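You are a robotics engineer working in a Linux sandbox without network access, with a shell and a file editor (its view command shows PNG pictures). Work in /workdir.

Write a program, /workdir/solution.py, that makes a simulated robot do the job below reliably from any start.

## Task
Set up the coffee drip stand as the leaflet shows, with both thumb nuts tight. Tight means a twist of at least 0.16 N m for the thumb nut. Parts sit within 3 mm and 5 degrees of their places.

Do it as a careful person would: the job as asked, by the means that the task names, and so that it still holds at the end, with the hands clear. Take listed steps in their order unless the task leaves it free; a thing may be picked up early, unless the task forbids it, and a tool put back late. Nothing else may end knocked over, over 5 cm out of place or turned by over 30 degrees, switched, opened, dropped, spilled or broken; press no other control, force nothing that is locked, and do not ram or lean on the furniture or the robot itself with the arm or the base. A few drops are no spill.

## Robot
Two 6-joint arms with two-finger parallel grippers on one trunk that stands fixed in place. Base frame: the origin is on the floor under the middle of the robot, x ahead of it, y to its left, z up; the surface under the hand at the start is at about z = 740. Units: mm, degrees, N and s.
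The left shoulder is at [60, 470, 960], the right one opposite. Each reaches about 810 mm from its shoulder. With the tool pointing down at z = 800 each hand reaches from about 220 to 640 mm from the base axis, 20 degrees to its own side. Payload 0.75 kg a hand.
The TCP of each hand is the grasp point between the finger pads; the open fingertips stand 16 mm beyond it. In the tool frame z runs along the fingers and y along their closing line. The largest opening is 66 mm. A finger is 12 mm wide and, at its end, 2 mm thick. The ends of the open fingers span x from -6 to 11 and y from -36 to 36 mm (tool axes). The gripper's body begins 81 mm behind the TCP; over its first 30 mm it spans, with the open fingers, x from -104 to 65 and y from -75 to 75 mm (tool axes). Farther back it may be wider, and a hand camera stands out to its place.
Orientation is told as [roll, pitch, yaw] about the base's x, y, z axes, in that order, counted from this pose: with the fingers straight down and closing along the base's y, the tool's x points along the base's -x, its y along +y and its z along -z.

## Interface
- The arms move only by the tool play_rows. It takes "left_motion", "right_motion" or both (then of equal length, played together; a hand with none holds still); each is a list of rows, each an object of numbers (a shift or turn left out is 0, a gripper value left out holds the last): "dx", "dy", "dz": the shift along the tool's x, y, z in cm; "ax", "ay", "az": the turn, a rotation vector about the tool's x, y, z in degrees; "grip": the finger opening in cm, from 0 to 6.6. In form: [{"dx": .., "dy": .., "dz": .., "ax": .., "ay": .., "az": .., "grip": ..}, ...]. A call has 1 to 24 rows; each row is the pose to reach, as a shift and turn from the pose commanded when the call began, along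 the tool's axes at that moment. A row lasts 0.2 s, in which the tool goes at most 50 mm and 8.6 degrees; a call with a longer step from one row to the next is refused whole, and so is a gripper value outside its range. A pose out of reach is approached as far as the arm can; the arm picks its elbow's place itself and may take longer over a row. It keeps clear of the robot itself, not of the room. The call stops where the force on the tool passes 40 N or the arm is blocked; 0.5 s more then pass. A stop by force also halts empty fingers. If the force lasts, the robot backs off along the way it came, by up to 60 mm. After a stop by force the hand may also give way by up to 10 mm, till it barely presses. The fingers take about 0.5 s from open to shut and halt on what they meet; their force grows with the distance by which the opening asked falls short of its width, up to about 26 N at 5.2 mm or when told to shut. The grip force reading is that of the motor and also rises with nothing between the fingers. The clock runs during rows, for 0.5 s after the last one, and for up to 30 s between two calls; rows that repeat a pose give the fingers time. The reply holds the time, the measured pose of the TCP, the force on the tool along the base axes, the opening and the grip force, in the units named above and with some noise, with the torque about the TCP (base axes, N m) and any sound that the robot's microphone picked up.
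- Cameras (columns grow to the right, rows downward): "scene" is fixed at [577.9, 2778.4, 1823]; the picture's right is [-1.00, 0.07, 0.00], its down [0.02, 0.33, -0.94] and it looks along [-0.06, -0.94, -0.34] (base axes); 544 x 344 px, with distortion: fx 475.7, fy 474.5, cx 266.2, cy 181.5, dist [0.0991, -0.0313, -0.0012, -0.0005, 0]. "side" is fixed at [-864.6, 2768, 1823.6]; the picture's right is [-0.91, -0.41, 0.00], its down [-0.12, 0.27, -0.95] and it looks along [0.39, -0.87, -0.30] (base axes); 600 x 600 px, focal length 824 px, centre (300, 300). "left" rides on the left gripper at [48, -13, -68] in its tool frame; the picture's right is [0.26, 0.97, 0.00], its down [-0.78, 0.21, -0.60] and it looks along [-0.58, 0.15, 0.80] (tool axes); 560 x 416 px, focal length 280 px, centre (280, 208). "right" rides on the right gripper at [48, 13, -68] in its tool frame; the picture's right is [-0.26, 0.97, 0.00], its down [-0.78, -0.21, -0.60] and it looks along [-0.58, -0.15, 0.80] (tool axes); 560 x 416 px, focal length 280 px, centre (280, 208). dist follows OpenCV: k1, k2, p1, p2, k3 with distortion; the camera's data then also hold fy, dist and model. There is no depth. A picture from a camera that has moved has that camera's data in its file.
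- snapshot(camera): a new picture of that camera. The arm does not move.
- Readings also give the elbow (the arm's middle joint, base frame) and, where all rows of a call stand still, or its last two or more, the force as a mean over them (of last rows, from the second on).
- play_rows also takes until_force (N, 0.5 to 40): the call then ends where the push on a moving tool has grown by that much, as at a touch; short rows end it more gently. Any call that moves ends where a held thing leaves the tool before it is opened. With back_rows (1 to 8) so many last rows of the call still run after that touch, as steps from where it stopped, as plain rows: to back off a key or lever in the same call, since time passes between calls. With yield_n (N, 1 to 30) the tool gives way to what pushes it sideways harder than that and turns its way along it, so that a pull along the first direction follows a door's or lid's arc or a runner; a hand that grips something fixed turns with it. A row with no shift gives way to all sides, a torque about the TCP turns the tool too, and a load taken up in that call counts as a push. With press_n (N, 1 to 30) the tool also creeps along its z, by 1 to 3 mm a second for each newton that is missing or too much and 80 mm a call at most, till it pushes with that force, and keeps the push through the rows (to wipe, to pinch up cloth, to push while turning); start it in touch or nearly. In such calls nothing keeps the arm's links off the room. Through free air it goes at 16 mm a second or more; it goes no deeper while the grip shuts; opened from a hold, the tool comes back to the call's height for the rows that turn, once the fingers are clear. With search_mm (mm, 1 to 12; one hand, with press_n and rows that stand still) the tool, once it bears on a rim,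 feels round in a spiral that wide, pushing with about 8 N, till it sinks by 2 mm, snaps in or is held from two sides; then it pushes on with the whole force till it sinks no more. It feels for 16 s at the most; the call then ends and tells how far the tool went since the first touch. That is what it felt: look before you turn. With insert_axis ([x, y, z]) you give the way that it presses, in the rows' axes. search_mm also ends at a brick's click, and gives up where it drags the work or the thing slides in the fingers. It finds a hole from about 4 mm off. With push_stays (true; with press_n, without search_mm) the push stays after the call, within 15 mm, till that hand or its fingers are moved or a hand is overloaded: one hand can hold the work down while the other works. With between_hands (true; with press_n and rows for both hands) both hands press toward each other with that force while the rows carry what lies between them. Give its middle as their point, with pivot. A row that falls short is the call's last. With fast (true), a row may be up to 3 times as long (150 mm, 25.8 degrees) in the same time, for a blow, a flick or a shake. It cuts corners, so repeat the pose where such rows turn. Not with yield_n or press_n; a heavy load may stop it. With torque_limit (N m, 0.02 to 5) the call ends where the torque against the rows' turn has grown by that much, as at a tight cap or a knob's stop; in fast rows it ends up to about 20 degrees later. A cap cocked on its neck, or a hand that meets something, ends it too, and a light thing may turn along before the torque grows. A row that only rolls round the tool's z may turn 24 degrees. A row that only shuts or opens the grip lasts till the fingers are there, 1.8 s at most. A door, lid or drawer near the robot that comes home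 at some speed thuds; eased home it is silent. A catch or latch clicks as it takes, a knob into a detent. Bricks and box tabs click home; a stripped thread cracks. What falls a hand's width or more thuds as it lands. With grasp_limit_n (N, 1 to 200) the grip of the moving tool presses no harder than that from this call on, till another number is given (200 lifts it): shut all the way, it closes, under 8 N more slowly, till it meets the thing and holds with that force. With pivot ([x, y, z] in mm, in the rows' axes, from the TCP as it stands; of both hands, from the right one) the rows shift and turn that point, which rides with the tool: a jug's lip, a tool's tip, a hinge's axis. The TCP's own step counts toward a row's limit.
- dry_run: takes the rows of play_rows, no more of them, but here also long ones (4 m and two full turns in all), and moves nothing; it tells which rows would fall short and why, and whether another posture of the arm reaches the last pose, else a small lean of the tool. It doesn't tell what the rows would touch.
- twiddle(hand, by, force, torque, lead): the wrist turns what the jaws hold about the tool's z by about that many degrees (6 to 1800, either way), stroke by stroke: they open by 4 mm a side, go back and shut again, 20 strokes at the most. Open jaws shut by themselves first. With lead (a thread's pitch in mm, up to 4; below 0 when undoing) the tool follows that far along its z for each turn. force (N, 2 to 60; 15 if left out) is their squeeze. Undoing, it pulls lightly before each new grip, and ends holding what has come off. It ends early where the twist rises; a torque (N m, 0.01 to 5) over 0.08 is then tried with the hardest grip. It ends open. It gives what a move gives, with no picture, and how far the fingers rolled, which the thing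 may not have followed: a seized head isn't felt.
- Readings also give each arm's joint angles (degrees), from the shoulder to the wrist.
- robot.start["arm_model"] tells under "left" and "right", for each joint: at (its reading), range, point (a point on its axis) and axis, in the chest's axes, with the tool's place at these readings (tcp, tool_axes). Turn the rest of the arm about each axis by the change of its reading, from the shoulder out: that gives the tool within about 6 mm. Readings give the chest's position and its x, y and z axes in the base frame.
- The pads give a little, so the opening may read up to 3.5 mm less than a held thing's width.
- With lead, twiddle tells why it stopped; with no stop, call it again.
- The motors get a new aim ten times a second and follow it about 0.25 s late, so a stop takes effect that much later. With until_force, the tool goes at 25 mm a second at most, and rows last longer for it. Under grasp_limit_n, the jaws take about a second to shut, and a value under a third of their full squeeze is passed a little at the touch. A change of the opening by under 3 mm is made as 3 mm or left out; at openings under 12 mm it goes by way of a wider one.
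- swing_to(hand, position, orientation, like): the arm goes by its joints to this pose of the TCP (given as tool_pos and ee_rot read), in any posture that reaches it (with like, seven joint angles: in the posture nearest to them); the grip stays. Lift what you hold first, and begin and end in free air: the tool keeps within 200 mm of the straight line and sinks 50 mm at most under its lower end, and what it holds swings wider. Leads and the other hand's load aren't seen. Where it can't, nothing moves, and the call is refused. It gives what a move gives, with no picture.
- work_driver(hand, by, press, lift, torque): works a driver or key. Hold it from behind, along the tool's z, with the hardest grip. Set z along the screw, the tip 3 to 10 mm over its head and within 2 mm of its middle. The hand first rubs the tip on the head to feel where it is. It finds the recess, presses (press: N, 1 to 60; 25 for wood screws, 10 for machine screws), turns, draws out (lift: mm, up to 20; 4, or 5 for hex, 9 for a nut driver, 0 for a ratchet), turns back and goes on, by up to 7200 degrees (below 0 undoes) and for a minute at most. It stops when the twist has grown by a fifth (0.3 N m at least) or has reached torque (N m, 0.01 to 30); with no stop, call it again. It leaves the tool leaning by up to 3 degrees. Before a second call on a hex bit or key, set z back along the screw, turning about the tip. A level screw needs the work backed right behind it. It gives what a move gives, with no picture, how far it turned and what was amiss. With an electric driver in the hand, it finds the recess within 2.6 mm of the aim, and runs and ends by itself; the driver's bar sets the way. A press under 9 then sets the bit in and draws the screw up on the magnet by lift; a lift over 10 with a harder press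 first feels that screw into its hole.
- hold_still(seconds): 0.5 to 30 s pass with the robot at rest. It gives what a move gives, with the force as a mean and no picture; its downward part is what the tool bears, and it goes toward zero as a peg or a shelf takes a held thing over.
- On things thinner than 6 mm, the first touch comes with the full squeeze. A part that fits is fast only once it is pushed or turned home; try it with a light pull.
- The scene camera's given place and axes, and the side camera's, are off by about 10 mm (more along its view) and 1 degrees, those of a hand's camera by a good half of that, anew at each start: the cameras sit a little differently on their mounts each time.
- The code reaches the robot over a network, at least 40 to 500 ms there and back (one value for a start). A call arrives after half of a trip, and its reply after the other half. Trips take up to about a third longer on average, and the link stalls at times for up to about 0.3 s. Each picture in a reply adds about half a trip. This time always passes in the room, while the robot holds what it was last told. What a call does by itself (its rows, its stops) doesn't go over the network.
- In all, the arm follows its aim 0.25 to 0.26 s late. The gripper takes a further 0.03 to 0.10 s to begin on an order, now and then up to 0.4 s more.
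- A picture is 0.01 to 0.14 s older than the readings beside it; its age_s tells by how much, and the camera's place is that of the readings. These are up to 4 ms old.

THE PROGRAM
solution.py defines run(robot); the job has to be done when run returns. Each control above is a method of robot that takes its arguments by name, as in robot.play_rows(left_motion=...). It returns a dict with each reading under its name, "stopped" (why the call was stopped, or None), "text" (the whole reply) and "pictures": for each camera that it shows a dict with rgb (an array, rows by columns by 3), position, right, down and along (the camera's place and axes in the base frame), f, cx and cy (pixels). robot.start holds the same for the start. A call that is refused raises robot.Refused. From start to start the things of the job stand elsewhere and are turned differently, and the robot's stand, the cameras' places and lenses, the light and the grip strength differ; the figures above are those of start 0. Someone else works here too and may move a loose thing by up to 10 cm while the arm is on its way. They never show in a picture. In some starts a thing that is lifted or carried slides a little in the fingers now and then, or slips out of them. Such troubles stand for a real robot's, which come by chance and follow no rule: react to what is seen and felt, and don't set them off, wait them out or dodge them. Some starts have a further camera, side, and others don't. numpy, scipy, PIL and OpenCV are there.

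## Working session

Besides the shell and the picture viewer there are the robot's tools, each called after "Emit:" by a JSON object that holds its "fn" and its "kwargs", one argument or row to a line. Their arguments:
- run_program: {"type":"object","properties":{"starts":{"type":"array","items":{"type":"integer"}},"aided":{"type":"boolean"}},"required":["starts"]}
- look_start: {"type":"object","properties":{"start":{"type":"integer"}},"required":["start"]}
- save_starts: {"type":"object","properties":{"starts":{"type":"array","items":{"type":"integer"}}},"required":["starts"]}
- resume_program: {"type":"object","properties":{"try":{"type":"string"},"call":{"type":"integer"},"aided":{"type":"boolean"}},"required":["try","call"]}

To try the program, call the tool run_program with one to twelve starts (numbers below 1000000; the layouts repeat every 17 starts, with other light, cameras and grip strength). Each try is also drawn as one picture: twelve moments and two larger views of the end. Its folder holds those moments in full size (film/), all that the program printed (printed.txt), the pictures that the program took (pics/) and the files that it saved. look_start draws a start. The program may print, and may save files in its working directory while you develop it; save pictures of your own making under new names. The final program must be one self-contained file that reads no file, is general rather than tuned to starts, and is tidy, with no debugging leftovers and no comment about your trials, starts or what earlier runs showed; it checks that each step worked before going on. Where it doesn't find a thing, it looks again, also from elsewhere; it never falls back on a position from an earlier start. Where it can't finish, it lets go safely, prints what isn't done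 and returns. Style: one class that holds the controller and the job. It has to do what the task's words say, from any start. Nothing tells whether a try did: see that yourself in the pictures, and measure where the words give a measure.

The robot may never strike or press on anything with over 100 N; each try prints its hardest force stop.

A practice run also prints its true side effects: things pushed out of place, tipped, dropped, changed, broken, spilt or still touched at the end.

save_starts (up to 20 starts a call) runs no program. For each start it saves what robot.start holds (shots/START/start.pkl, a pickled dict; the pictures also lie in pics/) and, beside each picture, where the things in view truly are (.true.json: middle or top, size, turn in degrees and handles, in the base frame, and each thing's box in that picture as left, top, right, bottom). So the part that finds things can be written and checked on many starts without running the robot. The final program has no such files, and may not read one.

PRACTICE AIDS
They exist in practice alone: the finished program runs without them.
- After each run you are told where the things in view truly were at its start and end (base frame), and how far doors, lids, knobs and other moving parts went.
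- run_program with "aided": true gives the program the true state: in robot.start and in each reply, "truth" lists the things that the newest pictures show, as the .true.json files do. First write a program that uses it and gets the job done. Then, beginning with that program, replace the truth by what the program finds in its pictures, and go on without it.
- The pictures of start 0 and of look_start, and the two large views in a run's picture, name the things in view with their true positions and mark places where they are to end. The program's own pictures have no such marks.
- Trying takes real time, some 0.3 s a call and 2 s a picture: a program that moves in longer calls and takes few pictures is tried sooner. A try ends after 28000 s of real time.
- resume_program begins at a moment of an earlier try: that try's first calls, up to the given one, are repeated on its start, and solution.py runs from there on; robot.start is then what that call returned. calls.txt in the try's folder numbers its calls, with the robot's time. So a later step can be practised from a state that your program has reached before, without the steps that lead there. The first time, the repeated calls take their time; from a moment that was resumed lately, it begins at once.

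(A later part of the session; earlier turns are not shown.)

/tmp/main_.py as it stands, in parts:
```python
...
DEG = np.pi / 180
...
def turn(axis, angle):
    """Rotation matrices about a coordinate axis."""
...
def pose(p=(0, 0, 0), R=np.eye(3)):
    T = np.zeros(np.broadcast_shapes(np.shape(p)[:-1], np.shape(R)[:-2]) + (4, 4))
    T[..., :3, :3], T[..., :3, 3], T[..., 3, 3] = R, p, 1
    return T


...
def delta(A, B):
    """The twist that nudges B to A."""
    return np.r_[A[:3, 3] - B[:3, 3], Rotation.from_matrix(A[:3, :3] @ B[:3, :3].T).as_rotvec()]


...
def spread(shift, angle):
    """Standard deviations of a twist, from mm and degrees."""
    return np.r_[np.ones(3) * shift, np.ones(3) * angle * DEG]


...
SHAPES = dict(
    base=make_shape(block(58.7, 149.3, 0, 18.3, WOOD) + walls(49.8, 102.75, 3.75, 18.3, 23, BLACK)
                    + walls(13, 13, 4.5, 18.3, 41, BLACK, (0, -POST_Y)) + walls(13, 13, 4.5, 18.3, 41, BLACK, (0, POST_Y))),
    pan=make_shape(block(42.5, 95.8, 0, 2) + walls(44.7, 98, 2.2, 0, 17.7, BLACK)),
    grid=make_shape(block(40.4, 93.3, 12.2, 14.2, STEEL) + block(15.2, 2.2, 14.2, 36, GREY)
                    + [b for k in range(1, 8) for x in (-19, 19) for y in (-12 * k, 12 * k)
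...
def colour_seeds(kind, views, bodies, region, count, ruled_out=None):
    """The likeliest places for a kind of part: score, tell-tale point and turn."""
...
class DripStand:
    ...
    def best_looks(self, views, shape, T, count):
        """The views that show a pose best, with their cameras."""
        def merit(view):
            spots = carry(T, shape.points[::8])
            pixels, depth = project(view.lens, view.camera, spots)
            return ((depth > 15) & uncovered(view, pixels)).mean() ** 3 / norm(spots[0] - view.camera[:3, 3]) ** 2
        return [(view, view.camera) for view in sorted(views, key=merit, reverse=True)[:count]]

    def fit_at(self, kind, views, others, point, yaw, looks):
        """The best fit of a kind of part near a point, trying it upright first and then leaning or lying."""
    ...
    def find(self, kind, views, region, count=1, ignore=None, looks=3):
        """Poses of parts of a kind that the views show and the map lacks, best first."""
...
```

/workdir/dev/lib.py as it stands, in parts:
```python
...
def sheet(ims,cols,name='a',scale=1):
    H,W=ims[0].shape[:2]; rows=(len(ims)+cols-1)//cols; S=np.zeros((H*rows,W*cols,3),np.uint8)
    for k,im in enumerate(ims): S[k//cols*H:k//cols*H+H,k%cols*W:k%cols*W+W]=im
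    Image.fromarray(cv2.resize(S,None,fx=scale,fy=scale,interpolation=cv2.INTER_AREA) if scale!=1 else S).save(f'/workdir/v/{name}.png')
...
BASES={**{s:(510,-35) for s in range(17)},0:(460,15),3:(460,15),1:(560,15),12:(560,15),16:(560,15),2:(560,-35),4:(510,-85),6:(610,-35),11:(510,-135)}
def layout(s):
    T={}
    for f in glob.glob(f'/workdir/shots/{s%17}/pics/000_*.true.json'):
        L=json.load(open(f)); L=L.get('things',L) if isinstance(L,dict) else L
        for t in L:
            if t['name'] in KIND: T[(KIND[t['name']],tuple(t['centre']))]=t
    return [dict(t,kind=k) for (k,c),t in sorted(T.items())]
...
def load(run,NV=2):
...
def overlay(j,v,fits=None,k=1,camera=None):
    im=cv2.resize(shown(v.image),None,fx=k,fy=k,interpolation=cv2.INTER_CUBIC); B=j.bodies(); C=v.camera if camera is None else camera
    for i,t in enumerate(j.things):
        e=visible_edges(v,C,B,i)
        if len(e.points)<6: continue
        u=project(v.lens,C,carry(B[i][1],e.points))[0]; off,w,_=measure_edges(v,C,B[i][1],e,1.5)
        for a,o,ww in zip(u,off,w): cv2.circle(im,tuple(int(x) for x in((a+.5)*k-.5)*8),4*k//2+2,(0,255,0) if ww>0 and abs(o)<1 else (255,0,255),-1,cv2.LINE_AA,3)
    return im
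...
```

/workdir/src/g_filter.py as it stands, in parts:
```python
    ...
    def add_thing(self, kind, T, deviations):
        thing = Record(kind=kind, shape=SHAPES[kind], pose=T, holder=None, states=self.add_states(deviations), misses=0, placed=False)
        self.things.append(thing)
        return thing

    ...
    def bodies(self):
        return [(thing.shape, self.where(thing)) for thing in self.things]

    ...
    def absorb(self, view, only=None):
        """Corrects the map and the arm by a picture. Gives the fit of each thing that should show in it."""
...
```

```bash
cd /workdir && cat src/c_pictures.py src/d_finding.py src/e_consts.py
```

```text
# ---------------------------------------------------------------- pictures

DRAWS = np.r_[np.zeros((1, 6)), 1.2 * np.random.default_rng(0).standard_normal((2500, 6))]


def develop(rgb):
    """A picture balanced on its bright ground: sharp, and as brightness and two hues both sharp and soft."""
    image = cv2.GaussianBlur(np.float32(rgb), (0, 0), .6)
    pixels = image[::4, ::4].reshape(-1, 3)
    bright = pixels[pixels.sum(1) >= np.percentile(pixels.sum(1), 75)]
    image *= np.float32([.96, .93, .86] / np.maximum(np.median(bright, 0), 1))
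    tones = np.dstack([image.mean(2), -np.diff(np.log(image + .05))])
    return Record(image=image, tones=tones, soft=cv2.GaussianBlur(tones, (0, 0), 1.3), free=np.ones_like(image[..., 0]))


def project(lens, camera, points):
    """Pixels and depths of points."""
    seen = carry(inv(camera), points)
    return lens.focal * seen[..., :2] / np.maximum(seen[..., 2:], 1) + lens.centre, seen[..., 2]


def rays_of(lens, camera, pixels):
    return unit(np.c_[(pixels - lens.centre) / lens.focal, np.ones(len(pixels))]) @ camera[:3, :3].T


def sample(image, pixels, border=cv2.BORDER_REPLICATE):
    pixels = np.float32(pixels)
    return cv2.remap(image, pixels[..., 0], pixels[..., 1], cv2.INTER_LINEAR, borderMode=border)


def uncovered(view, pixels):
    return sample(view.free, pixels.reshape(-1, *pixels.shape[-2:]), cv2.BORDER_CONSTANT).reshape(pixels.shape[:-1]) > .99


def showing(view, camera, T, edges):
    return uncovered(view, project(view.lens, camera, carry(T, edges.points))[0])


def contrast(stuffs):
    """Which change of tone tells two stuffs apart, and how clearly."""
    expected = COLOURS[stuffs[:, 1]] - COLOURS[stuffs[:, 0]]
    telling = expected / (SHADINGS[stuffs] ** 2).sum(1)
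    return telling, (telling * expected).sum(1)


def agreement(steps, stuffs):
    """How far steps in tone go the way that is expected between two stuffs; 1 for the full step."""
    telling, clearness = contrast(stuffs)
    return ((steps * telling).sum(-1) + 8 * np.abs(steps[..., 0]) / (1 + clearness ** 2)) / (1 + clearness)


def edge_offsets(view, pixels, normals, stuffs, reach):
    """Seeks along each normal for the step between two stuffs. Gives its offset and its strength."""
    steps = np.arange(-np.ceil(reach) - 2, np.ceil(reach) + 2.1, .5)
    line = pixels + normals * steps[:, None, None]
    image, tones = sample(view.image, line), sample(view.tones, line)
    slope = norm(image[3:] - image[:-3]) / 1.5
    gate = ramp(agreement(tones[5:] - tones[:-5], stuffs), .04, .25)
    steps, before, peak, after = steps[1:-4, None] + .75, slope[:-2], slope[1:-1], slope[2:]
    merit = ((peak >= before) & (peak > after)) * gate * np.minimum(peak, .25) * np.exp(-.85 * (steps / reach) ** 2)
    best = merit.argmax(0), np.arange(len(pixels))
    before, peak, after = before[best], peak[best], after[best]
    offsets = steps[best[0], 0] + np.clip(.25 * (before - after) / np.minimum(before - 2 * peak + after, -1e-6), -.5, .5)
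    return offsets, (merit[best] > 0) * gate[best] * ramp(peak, .015, .12)


def visible_edges(view, camera, bodies, k):
    """The edge points of body k that show in a view, with their normals in the picture and the stuffs beside them."""
    shape, T = bodies[k]
    eye = camera[:3, 3]
    points, tangents = outline(shape, carry(inv(T), eye))
    spots = carry(T, points)
    pixels, depth = project(view.lens, camera, spots)
    keep = (depth > 15) & uncovered(view, pixels)
    if keep.sum() < 6:
        return Record(points=[])
    points, spots, pixels = points[keep], spots[keep], pixels[keep]
    along = project(view.lens, camera, spots + tangents[keep] @ T[:3, :3].T)[0] - pixels
    normals = unit(along)[:, ::-1] * [1, -1]
    rays = rays_of(view.lens, camera, np.r_[pixels - normals, pixels + normals, pixels])
    far, stuffs, who = (a.reshape(3, -1) for a in trace(bodies, eye, rays))
    keep = (stuffs[0] != stuffs[1]) & (who[:2] == k).any(0) & (far[2] > norm(spots - eye) - 1.5)
    stuffs = stuffs[:2, keep].T
    return Record(points=points[keep], normals=normals[keep], stuffs=stuffs,
                  weights=np.minimum(1, .8 * norm(along[keep])) * ramp(contrast(stuffs)[1], -.8, 3.5))


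def measure_edges(view, camera, T, edges, reach):
    """Offsets of the edges in the picture, their weights, and how they depend on a twist of the body."""
    spots = carry(T, edges.points)
    pixels, depth = project(view.lens, camera, spots)
    offsets, weights = edge_offsets(view, pixels, edges.normals, edges.stuffs, reach)
    pull = np.c_[edges.normals * view.lens.focal, ((view.lens.centre - pixels) * edges.normals).sum(1)]
    pull = pull / np.maximum(depth, 15)[:, None] @ camera[:3, :3].T
    return offsets, weights * edges.weights * uncovered(view, pixels), np.c_[pull, np.cross(spots - T[:3, 3], pull)]


def edge_support(view, camera, poses, edges):
    """How well the picture bears the edges out, for many poses of their body at once."""
    take = slice(None, None, 1 + len(edges.points) // 150)
    pixels = project(view.lens, camera, carry(poses, edges.points[take]))[0]
    step = sample(view.soft, pixels + 1.5 * edges.normals[take]) - sample(view.soft, pixels - 1.5 * edges.normals[take])
    rarity = 1 / (.1 + ((edges.normals[take] @ edges.normals[take].T) ** 2).mean(1))
    support = np.clip(agreement(step, edges.stuffs[take]), -.3, .5) * uncovered(view, pixels)
    return support @ (edges.weights[take] * rarity) * take.step


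def robust(errors, scale):
    return 1 / (1 + (errors / scale) ** 2) ** 2


def root_of(cov):
    values, vectors = np.linalg.eigh(cov)
    return vectors * np.sqrt(np.maximum(values, 0))


def align(looks, bodies, k, cov):
    """Fits body k to its edges. looks are pairs of view and camera pose; cov tells how far off the body may be."""
    seen = [(view, camera, visible_edges(view, camera, bodies, k)) for view, camera in looks]
    seen = [look for look in seen if len(look[2].points) > 5]
    return fit_edges(seen, bodies[k][1], cov) if seen else Record(pose=bodies[k][1], count=0, quality=0)


def fit_edges(seen, start, cov):
    """A random search that narrows down, then robust least squares. The quality is the share of edges found."""
    twist, root = np.zeros(6), root_of(cov)

    def measure(reach):
        return [np.concatenate(part) for part in
                zip(*(measure_edges(view, camera, nudge(start, twist), edges, reach) for view, camera, edges in seen))]

    doubt, guesses, scale = np.percentile(norm(measure(1)[2] @ root), 80), np.zeros((1, 6)), 1.
    while doubt * scale > 1.5:
        draws = DRAWS[:max(30, int(min(300 * doubt, len(DRAWS)) / len(guesses)))]
        guesses = (guesses[:, None] + scale * draws).reshape(-1, 6)
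        support = sum(edge_support(view, camera, nudge(start, guesses @ root.T), edges) for view, camera, edges in seen)
        guesses = guesses[np.argsort(.008 * support.max() * (guesses ** 2).sum(1) - support)[:20]]
        twist, scale = root @ guesses[0], .45 * scale
    for reach in (3.5, 2.5, 1.5, 1.5):
        offsets, weights, J = measure(reach)
        target, moved = offsets + J @ twist, twist
        for scale in (reach, reach / 2, max(reach / 4, .5)):
            w = weights * robust(target - J @ moved, scale)
            information, evidence = J.T @ (J * w[:, None]), J.T @ (w * target)
            moved = np.linalg.solve(np.eye(6) + cov @ information, cov @ evidence)
        twist = moved
    expected = np.concatenate([edges.weights * showing(view, camera, nudge(start, twist), edges) for view, camera, edges in seen])
    found = np.minimum(3 * weights, expected) * robust(target - J @ twist, 1.3)
    facing = (np.concatenate([edges.normals for *_, edges in seen]) @ turn(Z, np.arange(6) * 30 * DEG)[:, :2, X].T) ** 4
    overall = found.sum() / (expected.sum() + 3)
    return Record(pose=nudge(start, twist), information=information, evidence=evidence, count=expected.sum(),
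                  quality=(overall + ((found @ facing + overall) / (expected @ facing + 1)).min()) / 2)


# ---------------------------------------------------------------- the gripper

OPEN, TIP = 66., 16.


def finger_section(back):
    """Extent of a finger at some distance behind its tip: x from and to, y from and to beyond half the opening."""
    flare = np.maximum(back - 42, 0)
    return -2.2 - .364 * back, 7.6 + .201 * back, .101 * back, 2.1 + .439 * back + 1.4 * np.minimum(flare, 12)


def finger_edges(width):
    """Straight edges of both fingers as the hand camera sees them, as points and tangents."""
    back = np.linspace(2, 40, 26)
    (_, x1, _, y1), (x0, _, y0, _) = finger_section(back), finger_section(1.5 * back)
    lines = [np.c_[x1, y1, TIP - back][::-1], np.c_[np.linspace(6, -.7, 8), np.zeros(8), np.full(8, TIP)],
             np.c_[x0, y0, TIP - 1.5 * back]]
    points = np.concatenate(lines) + [0, width / 2, 0]
    tangents = np.concatenate([np.tile(unit(line[-1] - line[0]), (len(line), 1)) for line in lines])
    return np.r_[points, points * [1, -1, 1]], np.r_[tangents, tangents * [-1, 1, -1]]


def fit_mount(views, mount):
    """Corrects the camera's place on the hand by the outlines of the fingers. Gives it with the fit's quality."""
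    seen = []
    for view in views:
        points, tangents = finger_edges(view.width)
        along = project(view.lens, mount, points + tangents)[0] - project(view.lens, mount, points)[0]
        seen.append((view, mount, Record(points=points, normals=unit(along)[:, ::-1] * [1, -1], weights=np.ones(len(points)),
                                         stuffs=np.tile([GROUND, BLACK], (len(points), 1)))))
    fit = max((fit_edges(seen, pose(shift), np.diag(spread(6, .35) ** 2)) for shift in 6 * DRAWS[:5, :3]), key=lambda fit: fit.quality)
    return inv(fit.pose) @ mount, fit.quality


def finger_free(lens, mount, width, size):
    """Where the picture is not covered by the fingers."""
    free = np.zeros(size, np.uint8)
    free[3:-3, 3:-3] = 1
    outer, inner = np.array([0, 40, 50, 56, 66]), np.array([90, 0])
    (_, x1, _, y1), (x0, _, y0, _) = finger_section(outer), finger_section(inner)
    rim = np.r_[np.c_[x1, y1 + [0, 0, 2, 6, 30], TIP - outer], [[-10, 80, -70]], np.c_[x0, y0, TIP - inner], [[7.6, 0, TIP]]]
    for s in (-1, 1):
        corners = np.int32(project(lens, mount, (rim + [0, width / 2, 0]) * [1, s, 1])[0].round())
        cv2.fillPoly(free, [corners], 0)
    return np.float32(cv2.erode(free, np.ones((7, 7), np.uint8)))


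# ---------------------------------------------------------------- finding parts by colour

BOARD_Z, COUNTER_Z = 748., 740.
BOARD = np.array([[-190, -430], [130, 430]])
CELL = 2.

# For each kind: its tell-tale colour, the heights at which that shows, and half its extent from above.
LOOKS = dict(base=('warm', [18], (59, 149)), bridge=('warm', [18], (29, 148)), pan=('dark', [9], (45, 98)),
             beaker=('teal', [65], 26), post=('dark', [40, 80, 120], 8), lid=('dark', [9], 28),
             brush=('brown', [45, 70], 9), disc=('red', [33], 8), grid=('steel', [14], (41, 94)),
             nut=('warm', [12], 13), cup=('steel', [35, 55], 26))


def colour_cue(view, name):
    """How much each pixel looks like a named colour, from 0 to 1."""
    light, redness, yellowness = np.moveaxis(view.soft, -1, 0)
    warmth = redness + yellowness / 2
    if name == 'steel':
        grain = cv2.blur(np.abs(view.tones[..., 0] - light), (7, 7))
        return np.maximum(ramp(light, .75, .55), ramp(grain, .015, .035)) * ramp(warmth, .25, .19)
    return dict(warm=ramp(warmth, .15, .23) * ramp(light, .15, .3), teal=ramp(redness, -.02, -.22), red=ramp(redness, .4, .55),
                dark=ramp(light, .58, .44) * ramp(np.abs(redness), .27, .18), brown=ramp(warmth, .32, .5) * ramp(light, .55, .45))[name]


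def mosaic(views, cues, weights, region, height):
    """The mean of the cues over all views, laid onto a level plane."""
    size = tuple(np.int32((region[1] - region[0]) / CELL))
    total = 0
    for view, cue, weight in zip(views, cues, weights):
        K = np.c_[np.eye(3, 2) * view.lens.focal, [*view.lens.centre, 1]]
        H = K @ inv(view.camera)[:3] @ [[CELL, 0, region[0][X]], [0, CELL, region[0][Y]], [0, 0, height], [0, 0, 1]]
        steep = -rays_of(view.lens, view.camera, np.indices(cue.shape[::-1]).T.reshape(-1, 2))[:, Z].reshape(cue.shape)
        weight = np.float32(weight * ramp(steep, .4, 1) ** 2)
        total = total + cv2.warpPerspective(np.dstack([cue * weight, weight]), H, size, flags=cv2.WARP_INVERSE_MAP | cv2.INTER_LINEAR)
    return total[..., 0] / (total[..., 1] + .05)


def unexplained(view, bodies):
    """Where a view shows neither the fingers nor any of these bodies."""
    covered = np.zeros(view.free.shape, np.uint8)
    for shape, T in bodies:
        pixels, depth = project(view.lens, view.camera, carry(T, shape.points))
        if depth.min() > 15:
            cv2.fillConvexPoly(covered, cv2.convexHull(np.int32(pixels)), 1)
    return view.free * (1 - cv2.dilate(covered, np.ones((5, 5), np.uint8)))


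def colour_seeds(kind, views, bodies, region, count, ruled_out=None):
    """The likeliest places for a kind of part: score, tell-tale point and turn."""
    name, heights, extent = LOOKS[kind]
    cues, weights = [colour_cue(view, name) for view in views], [unexplained(view, bodies) for view in views]
    plan = np.mean([mosaic(views, cues, weights, region, BOARD_Z + height) for height in heights], 0)
    reach = int((norm(np.ravel(extent)) + 12) / CELL)
    cells = CELL * (np.indices((2 * reach + 1,) * 2).T - reach)
    yaws, scores = np.arange(-90, 90, 5 if np.ndim(extent) else 180) * DEG, []
    for yaw in yaws:
        beyond = (np.abs(cells @ turn(Z, yaw)[:2, :2]) - extent).max(2) if np.ndim(extent) else norm(cells) - extent
        inside, around = beyond < 0, (beyond > 3) & (beyond < 12)
        scores.append(cv2.filter2D(plan, -1, inside / inside.sum() - .8 * around / around.sum(), borderType=cv2.BORDER_CONSTANT))
    best, seeds = np.max(scores, 0), []
    if ruled_out:
        best[ruled_out(region[0] + CELL * np.indices(best.shape[::-1]).T)] = -1
    for _ in range(count):
        row, column = np.unravel_index(best.argmax(), best.shape)
        point = np.r_[region[0] + CELL * np.array([column, row]), BOARD_Z + np.mean(heights)]
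        seeds.append((best[row, column], point, yaws[np.argmax([score[row, column] for score in scores])]))
        cv2.circle(best, (int(column), int(row)), int((np.min(extent) + 10) / CELL), -1, -1)
    return seeds


def resting(kind, point, R):
    """The pose of a part that rests on the board, turned by R, with its tell-tale point over the given one."""
    shape = SHAPES[kind]
    T = pose(point - R[:, Z] * np.mean(LOOKS[kind][1]), R)
    return shifted(T, UP * (BOARD_Z - carry(T, shape.points)[:, Z].min()))


# ---------------------------------------------------------------- paths and poses

# What an arm's readings may be wrong by: joint offsets, sag per N m, the hand's seat, and all the rest.
ARM_ERRORS = np.r_[np.full(6, 2.2 * DEG), np.array([0, .1, .2, .5, .5, 0]) * DEG, spread(.7, .3), spread(.8, .15)]
MODEL_ERROR = np.diag(spread(.15, .15) ** 2)
GOOD_FIT, CLEAR_FIT = .4, .62
COUNTS = dict(bridge=1, pan=1, beaker=2, post=2, lid=2, brush=1, disc=2, grid=1, nut=2, cup=2)
TILTS = dict(beaker=(17,), lid=(17,), disc=(17,), cup=(17,), nut=(20, 55, 90), brush=())


def eased(rows):
    """Shares of a way, a row each, that start and end gently."""
    s = np.linspace(0, 1, int(rows) + 2)[1:, None]
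    return s * s * (3 - 2 * s)


def joint_path(side, stops):
    fine = np.concatenate([np.linspace(a, b, 20, endpoint=False) for a, b in zip(stops, stops[1:])] + [stops[-1:]])
    rows = np.maximum(norm(np.diff(forward(side, fine)[:, :3, 3], axis=0)) / 28, norm(np.diff(fine, axis=0)) / (7 * DEG))
    rows = np.r_[0, np.cumsum(rows + 1e-9)]
    return np.stack([np.interp(eased(rows[-1])[:, 0] * rows[-1], rows, joint) for joint in fine.T], 1)


def hand_pose(point, heading=0., lean=0.):
    """The tool pointing down, leant so that the fingers point along heading, with the camera on the near side."""
    return pose(point, turn(Z, heading) @ turn(Y, -lean) @ DOWN)


def viewing_pose(mount, point, distance, heading, lean):
    """A tool pose from which the point shows above the fingertips in the picture."""
    T = hand_pose(point, heading, lean)
    return shifted(T, -T[..., :3, :3] @ carry(mount, distance * unit(np.array([0, -.42, 1]))))


def strain(q):
    """How awkward a posture is: 0 when easy, infinite beyond the joints' ranges."""
    straight, flat, twisted = 45 * DEG - q[..., 2], 35 * DEG - q[..., 4], np.abs(q[..., 5]) - 100 * DEG
    cost = sum((np.maximum(excess, 0) / (15 * DEG)) ** 2 for excess in (straight, flat, twisted / 3, np.abs(q[..., 3]) - 60 * DEG))
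    return np.where(((q > JOINT_LOW) & (q < JOINT_HIGH)).all(-1), cost, np.inf)
```

```bash
cd /workdir && cat src/f_class.py src/g_filter.py src/h_motion.py src/i_survey.py; echo ------; cat dev/lib.py dev/logged.py dev/hook2.py dev/t3.py
```

```text
# ---------------------------------------------------------------- the controller and the job

class DripStand:
    def __init__(self, robot):
        self.robot, self.things, self.cov = robot, [], np.zeros((0, 0))
        self.arms = [self.make_arm('left', 1), self.make_arm('right', -1)]
        self.note(robot.start)
        for arm in self.arms:
            arm.aim, arm.seen_at = forward(arm.side, arm.q), arm.q

    def make_arm(self, name, side):
        picture = self.robot.start['pictures'][name]
        mount = pose([47.4, -12.3 * side, -67.8], Rotation.from_euler('ZXZ', [-90 - 14.83 * side, 36.64, 180], True).as_matrix())
        return Record(name=name, side=side, mount=mount, errors=np.zeros(24), states=self.add_states(ARM_ERRORS), load=None,
                      lens=Record(focal=picture['f'], centre=np.array([picture['cx'], picture['cy']]) - .5),
                      play=np.array([.2, .7, .6, .2, .4, .25]) * DEG, doubt=np.tile(np.diag([.4, .2]) ** 2 * DEG ** 2, (6, 1, 1)))

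    def note(self, reply):
        self.reply = reply
        for arm in self.arms:
            arm.q, arm.width = read_joints(reply, arm.name, arm.side), reply[arm.name + '_width']

    # ------------------------------------------------------------ where things are

    def add_states(self, deviations):
        first = len(self.cov)
        self.cov = np.pad(self.cov, (0, len(deviations)))
        self.cov[first:, first:] = np.diag(deviations ** 2)
        return np.arange(first, len(self.cov))

    def add_thing(self, kind, T, deviations):
        thing = Record(kind=kind, shape=SHAPES[kind], pose=T, holder=None, states=self.add_states(deviations), misses=0, placed=False)
        self.things.append(thing)
        return thing

    def reset(self, thing, T, deviations):
        """Forgets what was known of a thing's pose."""
        thing.pose, thing.misses = T, 0
        self.cov[thing.states] = self.cov[:, thing.states] = 0
        self.loosen(thing, deviations)

    def loosen(self, thing, deviations):
        self.cov[thing.states, thing.states] += deviations ** 2

    def tool(self, arm, q=None):
        """The true pose of the tool at some joint readings."""
        q = arm.q if q is None else q
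        offsets, sag, flange, slack = arm.errors.reshape(4, 6)
        T = forward(arm.side, q + offsets + sag * sagging(arm.side, q)) @ nudge(np.eye(4), flange)
        return pose(T[..., :3, 3] + slack[:3], Rotation.from_rotvec(slack[3:]).as_matrix() @ T[..., :3, :3])

    def joints_for(self, arm, T):
        """The joint readings at which the tool truly has these poses."""
        offsets, sag, flange, slack = arm.errors.reshape(4, 6)
        T = pose(T[..., :3, 3] - slack[:3], Rotation.from_rotvec(-slack[3:]).as_matrix() @ T[..., :3, :3])
        q = backward(arm.side, T @ inv(nudge(np.eye(4), flange))) - offsets
        return q - sag * sagging(arm.side, q)

    def where(self, thing):
        return self.tool(thing.holder) @ thing.pose if thing.holder else thing.pose

    def bodies(self):
        return [(thing.shape, self.where(thing)) for thing in self.things]

    def tool_sensitivity(self, arm, q, point):
        """How a point that rides on the tool moves with the filter's states."""
        T, J, A = self.tool(arm, q), jacobian(arm.side, q + arm.errors[:6]), np.zeros((6, len(self.cov)))
        A[:, arm.states] = lever(point - T[:3, 3]) @ np.c_[J, J * sagging(arm.side, q), axes_of(T), np.eye(6)]
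        return A

    def sensitivity(self, thing):
        """How a thing moves with the filter's states."""
        arm = thing.holder
        A = self.tool_sensitivity(arm, arm.q, self.where(thing)[:3, 3]) if arm else np.zeros((6, len(self.cov)))
        A[:, thing.states] = axes_of(self.tool(arm)) if arm else np.eye(6)
        return A

    def refresh_slack(self, arm, q):
        """The error that the arm's model leaves out is another one in another posture."""
        kept, states = .98 * np.exp(-norm(q - arm.seen_at) / (25 * DEG)), arm.states[18:]
        arm.errors[18:] *= kept
        arm.seen_at = q
        self.cov[states] *= kept
        self.cov[:, states] *= kept
        self.cov[states, states] += (1 - kept ** 2) * ARM_ERRORS[18:] ** 2

    def hand_over(self, thing, holder):
        """From now on the thing rides on this arm's tool, or with None stands by itself."""
        T, A, change = self.where(thing), self.sensitivity(thing), np.eye(len(self.cov))
        if holder:
            self.refresh_slack(holder, holder.q)
            A = axes_of(self.tool(holder)).T @ (A - self.tool_sensitivity(holder, holder.q, T[:3, 3]))
            T = inv(self.tool(holder)) @ T
            holder.load = thing
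        if thing.holder:
            thing.holder.load = None
        change[thing.states] = A
        self.cov = change @ self.cov @ change.T
        thing.pose, thing.holder = T, holder

    def correct(self, A, information, evidence):
        """Kalman update with a measurement of the twist A @ states, given in information form."""
        gain = self.cov @ A.T @ np.linalg.inv(np.eye(6) + information @ A @ self.cov @ A.T)
        step = gain @ evidence
        self.cov -= gain @ information @ A @ self.cov
        self.cov = (self.cov + self.cov.T) / 2
        for arm in self.arms:
            arm.errors += step[arm.states]
        for thing in self.things:
            thing.pose = nudge(thing.pose, step[thing.states])

    def snap(self, arm):
        view = develop(self.robot.snapshot(camera=arm.name)['pictures'][arm.name]['rgb'])
        view.arm, view.q, view.width, view.lens = arm, arm.q, arm.width, arm.lens
        return view

    def camera(self, view):
        return self.tool(view.arm, view.q) @ view.arm.mount

    def absorb(self, view, only=None):
        """Corrects the map and the arm by a picture. Gives the fit of each thing that should show in it."""
        arm, fits = view.arm, {}
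        view.free = finger_free(view.lens, arm.mount, view.width, view.image.shape[:2])
        self.refresh_slack(arm, view.q)
        for k in sorted(range(len(self.things)), key=lambda k: -self.prominence(view, self.things[k])):
            if only is not None and not any(self.things[k] is thing for thing in only):
                continue
            thing, bodies, camera = self.things[k], self.bodies(), self.camera(view)
            A = self.sensitivity(thing) - self.tool_sensitivity(arm, view.q, bodies[k][1][:3, 3])
            fit = align([(view, camera)], bodies, k, A @ self.cov @ A.T + MODEL_ERROR)
            if fit.count > 12:
                fits[id(thing)] = fit
                if fit.quality > GOOD_FIT:
                    damping = np.linalg.inv(np.eye(6) + fit.information @ MODEL_ERROR)
                    self.correct(A, damping @ fit.information, damping @ fit.evidence)
        view.camera = self.camera(view)
        return fits

    def prominence(self, view, thing):
        """How much of a thing should show in a view."""
        pixels, depth = project(view.lens, self.camera(view), carry(self.where(thing), thing.shape.points[::8]))
        return ((depth > 15) & uncovered(view, pixels)).mean() * thing.shape.radius / max(depth.mean(), 60)

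    # ------------------------------------------------------------ moving

    def play(self, arm, aims, grip=None, **options):
        """Sends commanded poses, a row each. Tells whether they all ran."""
        poses = [arm.aim]
        for T in aims:
            twist, start = delta(T, poses[-1]), poses[-1]
            count = int(max(norm(twist[:3]) / 48, norm(twist[3:]) / (8.2 * DEG))) + 1
            poses += [nudge(start, twist * (k + 1) / count) for k in range(count)]
        for first in range(1, len(poses), 24):
            rows = [dict(zip(('dx', 'dy', 'dz', 'ax', 'ay', 'az'), map(float, delta(inv(arm.aim) @ T, np.eye(4)) / spread(10, 1))))
                    for T in poses[first:first + 24]]
            if grip is not None:
                rows[0]['grip'] = float(np.clip(grip, 0, OPEN)) / 10
            self.note(self.robot.play_rows(**{arm.name + '_motion': rows}, **options))
            if self.reply['stopped'] or 'out of reach' in self.reply['text']:
                self.lose_aim(arm)
                return False
            arm.aim = poses[first + len(rows) - 1]
        return True

    def lose_aim(self, arm):
        arm.aim = forward(arm.side, arm.q)
        arm.doubt[:, 0, 0] += (.5 * DEG) ** 2

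    def drive(self, arm, path, grip=None, free=True):
        """Follows joint readings, a row each. Each joint is led by the play that its friction gives it."""
        steps = np.diff(np.vstack([arm.q, path]), axis=0)
        heading = np.sign(steps)
        led = path + heading * arm.play
        done = self.play(arm, forward(arm.side, np.vstack([led, led[-1], path[-1]])), grip)
        if done and free:
            self.learn_play(arm, path[-1], heading[-1], np.abs(steps).sum())
        return done

    def learn_play(self, arm, goal, heading, way):
        """Splits each joint's miss into an error of the commanded pose and an error of the play."""
        arm.doubt += np.diag([.02 * DEG + .002 * way, .02 * DEG + .0005 * way]) ** 2
        H = np.c_[np.ones(6), -heading][:, None]
        link = arm.doubt @ H.transpose(0, 2, 1)
        gain = link / (H @ link + (.08 * DEG) ** 2)
        arm.doubt -= gain @ H @ arm.doubt
        offset, more = gain[..., 0].T * np.clip(arm.q - goal, -DEG, DEG)
        arm.aim, arm.play = forward(arm.side, goal + offset), np.clip(arm.play + more, 0, 1.5 * DEG)

    def move(self, arm, goal, pace=20., grip=None, free=True):
        """Takes the tool straight to a true pose, at about pace mm a row."""
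        start = self.tool(arm)
        twist = delta(goal, start)
        shares = eased(max(norm(twist[:3]) / pace, norm(twist[3:]) / (5 * DEG)))
        return self.drive(arm, self.joints_for(arm, nudge(start, shares * twist)), grip, free)

    def swing(self, arm, stops, grip=None):
        """Takes the arm through a list of joint readings."""
        return self.drive(arm, joint_path(arm.side, [arm.q] + list(stops)), grip)

    # ------------------------------------------------------------ finding things

    def best_looks(self, views, shape, T, count):
        """The views that show a pose best, with their cameras."""
        def merit(view):
            spots = carry(T, shape.points[::8])
            pixels, depth = project(view.lens, view.camera, spots)
            return ((depth > 15) & uncovered(view, pixels)).mean() ** 3 / norm(spots[0] - view.camera[:3, 3]) ** 2
        return [(view, view.camera) for view in sorted(views, key=merit, reverse=True)[:count]]

    def fit_at(self, kind, views, others, point, yaw, looks):
        """The best fit of a kind of part near a point, trying it upright first and then leaning or lying."""
        shape, key, best = SHAPES[kind], np.mean(LOOKS[kind][1]), None
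        looks = self.best_looks(views, shape, resting(kind, point, turn(Z, yaw)), looks)

        def attempt(T, shift, angle):
            about_key = lever(-key * T[:3, Z])
            fit = align(looks, others + [(shape, T)], len(others), about_key @ np.diag(spread(shift, angle) ** 2) @ about_key.T)
            return fit if fit.count > 15 else Record(quality=0, pose=T)

        tilts = TILTS.get(kind, ())
        leans = [[(0, 0)]] + [[(tilt, heading) for heading in range(0, 360, 45 if tilt < 180 else 360)] for tilt in tilts]
        for group in leans:
            for tilt, heading in group:
                R = turn(Z, heading * DEG) @ turn(Y, tilt * DEG) @ turn(Z, yaw)
                fit = attempt(resting(kind, point, R), [4, 4, 3], [8, 8, .01] if tilts else [2, 2, 25 if kind == 'post' else 3])
                fit = attempt(fit.pose, 1.5, [4, 4, .01] if tilts else 1) if fit.quality > .15 else fit
                best = fit if best is None or fit.quality > best.quality + .02 else best
            if best.quality > CLEAR_FIT:
                break
        return best

    def find(self, kind, views, region, count=1, ignore=None, looks=3):
        """Poses of parts of a kind that the views show and the map lacks, best first."""
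        others, fits = [(thing.shape, self.where(thing)) for thing in self.things if thing is not ignore], []
        seeds = colour_seeds(kind, views, others, region, count + 3)
        for score, point, yaw in seeds:
            if score > .1 and sum(fit.quality > CLEAR_FIT for fit in fits) < count:
                fit = self.fit_at(kind, views, others + [(SHAPES[kind], fit.pose) for fit in fits], point, yaw, looks)
                if fit.quality > GOOD_FIT and all(norm(fit.pose[:3, 3] - known.pose[:3, 3]) > 12 for known in fits):
                    fits.append(fit)
        return sorted(fits, key=lambda fit: -fit.quality)[:count]

------
import pickle,time,glob,sys,json,os
for f in sorted(glob.glob('/workdir/src/[a-y]_*.py')): SRC=globals().get('SRC','')+open(f).read()
open('/tmp/main_.py','w').write(SRC); exec(compile(SRC,'/tmp/main_.py','exec'))
from PIL import Image
np.set_printoptions(precision=2,suppress=True,linewidth=200)
def sheet(ims,cols,name='a',scale=1):
    H,W=ims[0].shape[:2]; rows=(len(ims)+cols-1)//cols; S=np.zeros((H*rows,W*cols,3),np.uint8)
    for k,im in enumerate(ims): S[k//cols*H:k//cols*H+H,k%cols*W:k%cols*W+W]=im
    Image.fromarray(cv2.resize(S,None,fx=scale,fy=scale,interpolation=cv2.INTER_AREA) if scale!=1 else S).save(f'/workdir/v/{name}.png')
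def shown(image): return np.uint8(255*np.clip(image/1.1,0,1)**.7)
KIND={'drip pan':'pan','drip grid':'grid','stand bridge':'bridge','coffee brush':'brush','coffee beaker':'beaker','filter cup':'cup','press disc':'disc','filter lid':'lid','stand post':'post','thumb nut':'nut'}
BASES={**{s:(510,-35) for s in range(17)},0:(460,15),3:(460,15),1:(560,15),12:(560,15),16:(560,15),2:(560,-35),4:(510,-85),6:(610,-35),11:(510,-135)}
def layout(s):
    T={}
    for f in glob.glob(f'/workdir/shots/{s%17}/pics/000_*.true.json'):
        L=json.load(open(f)); L=L.get('things',L) if isinstance(L,dict) else L
        for t in L:
            if t['name'] in KIND: T[(KIND[t['name']],tuple(t['centre']))]=t
    return [dict(t,kind=k) for (k,c),t in sorted(T.items())]
def nominal(side): return pose([47.4,-12.3*side,-67.8],Rotation.from_euler('ZXZ',[-90-14.83*side,36.64,180],True).as_matrix())
LENS=Record(focal=279.8,centre=np.array([279.5,207.5]))
def load(run,NV=2):
    L=pickle.load(open(f'/workdir/runs/{run}/log.pkl','rb'))
    class R: start=L[0][2]
    j=DripStand(R); views=[]
    for n,kw,rep in L[1:]:
        if n=='snapshot':
            R.snapshot=lambda camera:rep; v=j.snap(j.arms[kw['camera']=='right']); v.truth=rep.get('truth'); views.append(v)
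        elif 'left_tool_pos' in rep: j.note(rep)
    for a in j.arms:
        V=[v for v in views if v.arm is a][:NV]
        a.mount,q=fit_mount(V,a.mount); a.mq=q
    return j,views
def overlay(j,v,fits=None,k=1,camera=None):
    im=cv2.resize(shown(v.image),None,fx=k,fy=k,interpolation=cv2.INTER_CUBIC); B=j.bodies(); C=v.camera if camera is None else camera
    for i,t in enumerate(j.things):
        e=visible_edges(v,C,B,i)
        if len(e.points)<6: continue
        u=project(v.lens,C,carry(B[i][1],e.points))[0]; off,w,_=measure_edges(v,C,B[i][1],e,1.5)
        for a,o,ww in zip(u,off,w): cv2.circle(im,tuple(int(x) for x in((a+.5)*k-.5)*8),4*k//2+2,(0,255,0) if ww>0 and abs(o)<1 else (255,0,255),-1,cv2.LINE_AA,3)
    return im
def true_pose(t):
    h=SHAPES[t['kind']].high[2]/2; return pose([*t['centre'][:2],t['centre'][2]-h],turn(Z,(t['yaw']+90)*DEG))
def crop(j,v,point,half=45,k=4,raw=False):
    u=project(v.lens,v.camera,np.array([point],float))[0][0].round().astype(int)
    im=cv2.resize(shown(v.image),None,fx=k,fy=k,interpolation=cv2.INTER_CUBIC) if raw else overlay(j,v,k=k)
    im=np.pad(im,((half*k,)*2,(half*k,)*2,(0,0))); u=np.clip(u,0,[559,415])*k
    return im[u[1]:u[1]+2*half*k,u[0]:u[0]+2*half*k]
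def truth_map(s,run=None):
    j,V=load(run or f'008_start{s}')
    j.add_thing('base',pose([*BASES[s%17],748]),spread([1,1,.1],[.02,.02,.1]))
    for t in layout(s):
        if not t['tilt']:
            T=true_pose(t); T[2,3]=756 if t['kind']=='bridge' else 748
            j.add_thing(t['kind'],T,spread([.3,.3,.05],[.05,.05,.3]))
            if t['kind'] in('post','brush'): j.add_thing(dict(post='holder',brush='stand')[t['kind']],T,spread([.3,.3,.05],[.05,.05,.3]))
    for v in V+V: j.absorb(v)
    return j,V
import pickle
class Logged:
    def __init__(s,r): s.r=r; s.start=r.start; s.Refused=r.Refused; s.log=[('start',{},r.start)]
    def __getattr__(s,n):
        def f(**kw):
            rep=getattr(s.r,n)(**kw); s.log.append((n,kw,rep)); return rep
        return f
def run(robot):
    r=Logged(robot); j=DripStand(r); L,R=j.arms
    def go(a,T): j.swing(a,[j.joints_for(a,T)])
    def look(a,p,hd):
        lean=np.arange(-5,55,5); T=viewing_pose(a.mount,np.array(p,float),340,hd*a.side*DEG,lean*DEG)
        go(a,T[(strain(backward(a.side,T))+(lean/20)**2).argmin()]); j.snap(a)
    try:
        P=[t for t in robot.start['truth'] if t['name']=='stand post']; bx=min(t['centre'][0] for t in P)+80; by=P[0]['centre'][1]-400
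        for a in j.arms: go(a,hand_pose([300,400*a.side,1060]))
        for a in j.arms:
            look(a,[510,-35,748],-25)
            for x,y,hd in[(-120,70,-5),(-170,300,10),(-40,420,-20),(110,340,15),(100,170,-15),(-30,180,10)]: look(a,[bx+x,by+y*a.side,748],hd)
            go(a,hand_pose([300,400*a.side,1060]))
    finally: pickle.dump(r.log,open('log.pkl','wb'))
exec(open('/workdir/dev/lib.py').read())
def centre(t): return carry(t.pose,UP*t.shape.high[2]/2)
ims=[]
for s in [int(a) for a in sys.argv[1:]] or (21,22,23,28,29,31,33,17):
    j,V=load(f'008_start{s}'); t0=time.time()
    for v in V: j.absorb(v)
    f=j.find('base',V[:1],np.array([[330,-330],[760,280]]),looks=1)
    b=j.add_thing('base',pose([*f[0].pose[:2,3],748],turn(Z,0)),spread([12,12,.1],[.02,.02,1.5])); out=[f'base q{f[0].quality:.2f}']
    for v in V: j.absorb(v)
    for kind,n in COUNTS.items():
        t1=time.time(); F=j.find(kind,V,b.pose[:2,3]+np.array([[-240,-520],[290,520]]),n)
        new=[j.add_thing(kind,f.pose,spread(2,[3,3,2 if kind in('pan','grid','bridge','post') else .01])) for f in F]
        for t,f in zip(new,F): t.q=f.quality
        if len(F)<n: out.append(f'MISSING {kind}')
        for v in V: j.absorb(v,new)
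    for v in V: j.absorb(v)
    W=pose([*BASES[s%17],748])@inv(b.pose); L=layout(s)
    for t in j.things[1:]:
        c=carry(W,centre(t)); g=min((l for l in L if l['kind']==t.kind),key=lambda l:norm(l['centre']-c)); e=c-g['centre']; dt=tilt_of(t.pose)/DEG-g['tilt']
        out.append(f"{t.kind}:{t.q:.2f}"+(f"[{e.round(1)} t{tilt_of(t.pose)/DEG:.0f}/{g['tilt']}]" if norm(e)>2.2 or abs(dt)>4 else ''))
    print(s,f'{time.time()-t0:.0f}s',delta(b.pose,pose([*BASES[s%17],748]))/spread(1,1),*out)
    ims+=[overlay(j,v)[:260] for v in(V[2],V[4],V[9],V[11])]
sheet(ims[:8],2)
```

View /workdir/start0/pics/000_scene.png

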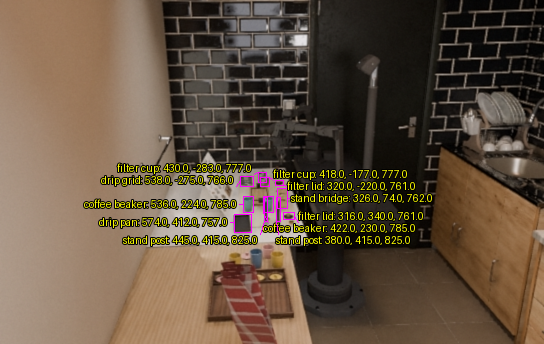

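```bash
cd /workdir && time python3 dev/t3.py 2>&1 | cut -c1-900
```

```text
21 18s [ 7.64 -5.25 -0.02  0.    0.01 -0.71] base q0.84 bridge:0.54 pan:0.70 beaker:0.72 beaker:0.68 post:0.58 post:0.43 lid:0.74 lid:0.63[[-0.5  0.5 -2.1] t5/0] brush:0.61 disc:0.72 disc:0.70 grid:0.74 nut:0.89 nut:0.75[[-1.5 -2.4  6.3] t90/90] cup:0.57[[ 0.2  0.8 -2.3] t2/0] cup:0.57
22 17s [-3.96  2.08  0.01 -0.    0.    0.27] base q0.82 MISSING bridge pan:0.73[[ 1.4  2.2 -2.1] t4/4] beaker:0.65[[-0.5  2.4 -3.3] t0/0] beaker:0.51 post:0.60[[ 0.1  2.  -2.8] t0/0] post:0.54[[ 0.5  1.9 -2.7] t0/0] lid:0.76[[-0.3 -0.4 -2.3] t1/0] lid:0.64[[ 0.   1.4 -4. ] t6/0] brush:0.65[[-0.3 -1.2 -2.6] t1/0] disc:0.81 disc:0.75[[ 0.  -0.8 -2.1] t1/0] grid:0.56 nut:0.75 nut:0.70 cup:0.54[[ 1.1  0.4 -3.2] t1/0] cup:0.45
23 19s [-1.05  2.04 -0.   -0.01 -0.    0.23] base q0.78 bridge:0.47 pan:0.84 beaker:0.81 beaker:0.78 post:0.61 post:0.56 lid:0.90 lid:0.64 brush:0.64 disc:0.78 disc:0.74 grid:0.77 nut:0.84 nut:0.56[[ 286.7 -133.2    5.9] t49/0] cup:0.62 cup:0.61
28 20s [-3.66 -4.22  0.01 -0.01  0.   -0.62] base q0.82 bridge:0.41 pan:0.77 beaker:0.70 beaker:0.60 post:0.60 post:0.54 lid:0.84 lid:0.71 brush:0.62 disc:0.72 disc:0.56[[-0.4 -0.  -2.7] t20/20] grid:0.59[[-0.8 -1.2  2.7] t2/3] nut:0.85[[-1.2  0.2 -0.4] t4/0] nut:0.78[[ 0.4  0.  -0.3] t5/0] cup:0.49 cup:0.48
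29 23s [ 3.97 -5.53  0.02 -0.   -0.   -0.48] base q0.74 MISSING bridge pan:0.84 beaker:0.58 beaker:0.52 post:0.55 post:0.51 lid:0.77 lid:0.70[[-0.8  0.4 -2.2] t1/0] brush:0.60 disc:0.77 disc:0.73 grid:0.57 nut:0.77[[-0.2  0.3  0.5] t5/0] nut:0.54[[115.7 -96.7   4.9] t51/0] cup:0.58 cup:0.58
31 19s [ 7.31  4.58 -0.01 -0.01  0.    0.56] base q0.82 MISSING bridge pan:0.81[[ 1.2  2.  -2. ] t1/0] beaker:0.70 beaker:0.60[[-0.3  1.8 -1.3] t0/0] post:0.61[[ 0.1  2.3 -1.2] t0/0] post:0.52[[ 0.4  2.  -1.9] t0/0] lid:0.83[[-0.2  2.1 -1.8] t1/0] lid:0.82 brush:0.54 disc:0.75 disc:0.74 grid:0.71 nut:0.83[[ 0.2  0.8 -0.9] t6/0] nut:0.67 cup:0.48 cup:0.45
33 22s [ 4.86  3.07  0.   -0.   -0.    0.39] base q0.70 MISSING bridge pan:0.70[[ 1.6  1.6 -1.3] t2/0] beaker:0.56 beaker:0.54 post:0.53[[-0.2  2.3 -3. ] t1/0] post:0.49[[ 0.3  2.4 -1.3] t1/0] lid:0.81 lid:0.65[[-0.5  1.5 -1.9] t1/0] brush:0.59 disc:0.77 disc:0.73[[  85.5 -233.6    0.3] t0/0] grid:0.75 nut:0.67 nut:0.52[[ 331.3 -206.7    6.1] t53/0] cup:0.64 cup:0.58
17 16s [ 6.62 -1.05 -0.01  0.   -0.   -0.29] base q0.83 bridge:0.54 pan:0.84 beaker:0.65 beaker:0.62 post:0.60 post:0.54 lid:0.80[[ 0.1 -0.5 -2.5] t0/0] lid:0.78 brush:0.61[[ 0.1 -1.2 -2.9] t1/0] disc:0.79[[ 0.7 -1.  -2.3] t1/0] disc:0.60[[-0.8  1.   3.2] t6/15] grid:0.70 nut:0.84[[-0.4  0.7  0.6] t4/0] nut:0.83 cup:0.62[[ 0.5 -0.2 -2.5] t2/0] cup:0.54[[ 1.  -1.2 -1.7] t2/0]
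real	2m55.959s
user	3m48.501s
sys	0m3.903s
```

```bash
cd /workdir && cat > /tmp/lay.py <<'E'
exec(open('/workdir/dev/lib.py').read())
for s in range(17):
    b=BASES[s]; L=layout(s)
    print(s,b,' '.join(f"{t['kind'][:4]}({t['centre'][0]-b[0]:.0f},{t['centre'][1]-b[1]:.0f}"+(f",y{t['yaw']:.0f}" if t['kind'] in('pan','grid','bridge') else '')+(f",t{t['tilt']:.0f}" if t['tilt'] else '')+")" for t in L if t['kind'] not in('post','brush')))
E
python3 /tmp/lay.py
```

```text
0 (460, 15) beak(-38,215) beak(76,209) brid(-134,59,y-96) cup(-42,-192) cup(-30,-298) disc(-167,-443,t15) disc(-43,-413) grid(78,-290,y-90) lid(-144,325) lid(-140,-235) nut(-151,412) nut(-24,359) pan(114,397,y91)
1 (560, 15) beak(-52,224) beak(-50,333) brid(-168,16,y-90) cup(-30,-298) cup(-30,-210) disc(-124,-221) disc(-74,-423) grid(78,-290,y-90) lid(-188,419,t15) lid(-120,-290) nut(-199,241,t11) nut(92,152) pan(113,349,y160)
2 (560, -35) beak(-178,378) beak(-46,234) brid(-142,0,y-90) cup(-78,-314) cup(47,-449,t16) disc(-197,-281,t19) disc(-26,-214) grid(78,-290,y-90) lid(-184,283) lid(-78,-406) nut(-200,198,t11) nut(-141,193) pan(72,290,y-90)
3 (460, 15) beak(-38,215) beak(-38,305) brid(-142,0,y-90) cup(-30,-298) cup(-30,-210) disc(-120,-205) disc(-77,-419) grid(78,-290,y-90) lid(-172,-286) lid(-161,407) nut(-178,268) nut(-155,211) pan(72,290,y-90)
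4 (510, -85) beak(-38,215) beak(-16,327) brid(-142,0,y-90) cup(-58,-379) cup(-30,-210) disc(-174,-201) disc(36,-439,t17) grid(78,-290,y-90) lid(-144,-286) lid(-132,335) nut(-202,388,t90) nut(72,441,t10) pan(72,290,y-90)
5 (510, -35) beak(-167,425) beak(46,213) brid(-155,-18,y87) cup(-30,-298) cup(74,-245) disc(-188,-216) disc(-78,-419) grid(135,-346,y-176,t3) lid(-152,-305) lid(-132,335) nut(-199,350,t11) nut(-171,209) pan(143,387,y-50,t4)
6 (610, -35) beak(-167,429) beak(-36,230) brid(-142,0,y-90) cup(-30,-298) cup(-30,-210) disc(-159,-200) disc(-147,-443,t15) grid(137,-326,y-125,t3) lid(-154,295) lid(-120,-290) nut(-197,183,t59) nut(-109,187) pan(72,290,y-90)
7 (510, -35) beak(-60,324) beak(39,209) brid(-142,0,y-90) cup(-92,-207) cup(-27,-313) disc(-175,-215) disc(-131,-437,t20) grid(78,-290,y-90) lid(-170,444,t13) lid(-120,-290) nut(-189,223) nut(-147,350) pan(124,416,y124)
8 (510, -35) beak(-148,450,t14) beak(-39,239) brid(-158,20,y-100) cup(-30,-210) cup(-13,-300) disc(-149,-209) disc(-77,-377) grid(78,-290,y-90) lid(-162,330) lid(-158,-316) nut(-199,252,t11) nut(-106,250) pan(95,341,y60)
9 (510, -35) beak(-48,302) beak(55,207) brid(-125,14,y85) cup(-30,-298) cup(45,-206) disc(-165,-444,t14) disc(-139,-267) grid(91,-408,y-76,t3) lid(-170,375) lid(-52,-409) nut(-199,229,t11) nut(-137,272) pan(116,364,y134)
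10 (510, -35) beak(-55,297) beak(-38,215) brid(-142,0,y-90) cup(-30,-298) cup(-30,-210) disc(-165,-208) disc(-134,-425) grid(128,-333,y114) lid(-175,302) lid(-28,-405) nut(-197,384,t47) nut(-152,180) pan(127,363,y-59)
11 (510, -135) beak(-182,318) beak(-50,299) brid(-142,0,y-90) cup(-30,-210) cup(63,-261) disc(-197,-209,t20) disc(-25,-285) grid(137,-356,y176,t3) lid(-156,410) lid(-120,-290) nut(-149,247) nut(95,48) pan(128,332,y72)
12 (560, 15) beak(-38,215) beak(-38,305) brid(-142,0,y-90) cup(-4,-195) cup(75,-203) disc(-180,-187) disc(-56,-392) grid(115,-349,y-30,t3) lid(-147,-272) lid(-147,211) nut(-197,294,t49) nut(90,80) pan(129,309,y22)
13 (510, -35) beak(-158,448,t15) beak(-55,250) brid(-142,0,y-90) cup(-30,-210) cup(-25,-284) disc(-130,-216) disc(-70,-437,t20) grid(78,-290,y-90) lid(-132,335) lid(-120,-290) nut(-153,190) nut(-65,329) pan(116,385,y-170)
14 (510, -35) beak(-134,325) beak(146,255,t17) brid(-142,0,y-90) cup(-30,-210) cup(36,-450,t15) disc(-178,-219) disc(-40,-286) grid(78,-290,y-90) lid(-154,410) lid(-115,-310) nut(-182,220) nut(71,262) pan(80,422,y93)
15 (510, -35) beak(-38,215) beak(-38,305) brid(-142,0,y-90) cup(-35,-221) cup(-30,-298) disc(-120,-205) disc(-78,-386) grid(142,-355,y-41,t3) lid(-142,-295) lid(-132,335) nut(-196,186,t61) nut(-127,253) pan(91,355,y103)
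16 (560, 15) beak(-38,215) beak(-4,331) brid(-142,0,y-90) cup(-15,-285) cup(58,-197) disc(-51,-195) grid(126,-374,y-90,t3) lid(-139,290) lid(-56,-436,t18) nut(-197,359,t46) nut(-130,198) pan(123,347,y-77)
```

```bash
cd /workdir && cat > dev/t4.py <<'E'
exec(open('/workdir/dev/lib.py').read())
ims=[]
for s in (22,29,31,33):
    j,V=load(f'008_start{s}')
    for v in V: j.absorb(v)
    f=j.find('base',V[:1],np.array([[330,-330],[760,280]]),looks=1)
    b=j.add_thing('base',pose([*f[0].pose[:2,3],748],turn(Z,0)),spread([12,12,.1],[.02,.02,1.5]))
    for v in V: j.absorb(v)
    reg=b.pose[:2,3]+np.array([[-240,-520],[290,520]])
    S=colour_seeds('bridge',V,j.bodies(),reg,4)
    print(s,[(round(float(a),2),(p[:2]-b.pose[:2,3]).round(),round(y/DEG)) for a,p,y in S])
    fit=j.fit_at('bridge',V,j.bodies(),S[0][1],S[0][2],3); print(fit.quality,delta(fit.pose,b.pose)/spread(1,1))
    j.add_thing('bridge',fit.pose,spread(1,1))
    ims+=[overlay(j,v) for v,_ in j.best_looks(V,SHAPES['bridge'],fit.pose,2)]
sheet(ims[:4],2)
E
python3 dev/t4.py
```

```text
22 [(0.74, array([-158.,  -20.]), 0), (0.63, array([-158.,   20.]), 0), (0.62, array([-158.,  -60.]), 0), (0.54, array([-160.,  -98.]), 0)]
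0.3633767659552162 [-154.49  -17.66    7.13    0.47   -1.25   -2.64]
29 [(0.66, array([-140.,    6.]), 0), (0.57, array([-140.,   46.]), 0), (0.54, array([-140.,  -34.]), 0), (0.51, array([-140.,   86.]), 0)]
0.34187458240692925 [-141.04    2.91    6.54    0.15   -0.49    0.22]
31 [(0.66, array([-152.,   -2.]), 0), (0.55, array([-150.,   36.]), 0), (0.54, array([-150.,  -40.]), 0), (0.45, array([-148.,  -96.]), 0)]
0.3858075496840566 [-153.51   -4.24    8.3    -0.07    0.13   -1.41]
33 [(0.69, array([-148.,   -4.]), 0), (0.58, array([-148.,  -44.]), 0), (0.54, array([-148.,   58.]), 0), (0.47, array([-148.,  -96.]), 0)]
0.37600956850492767 [-143.42   -0.68    8.27    0.13   -0.04   -0.02]
```

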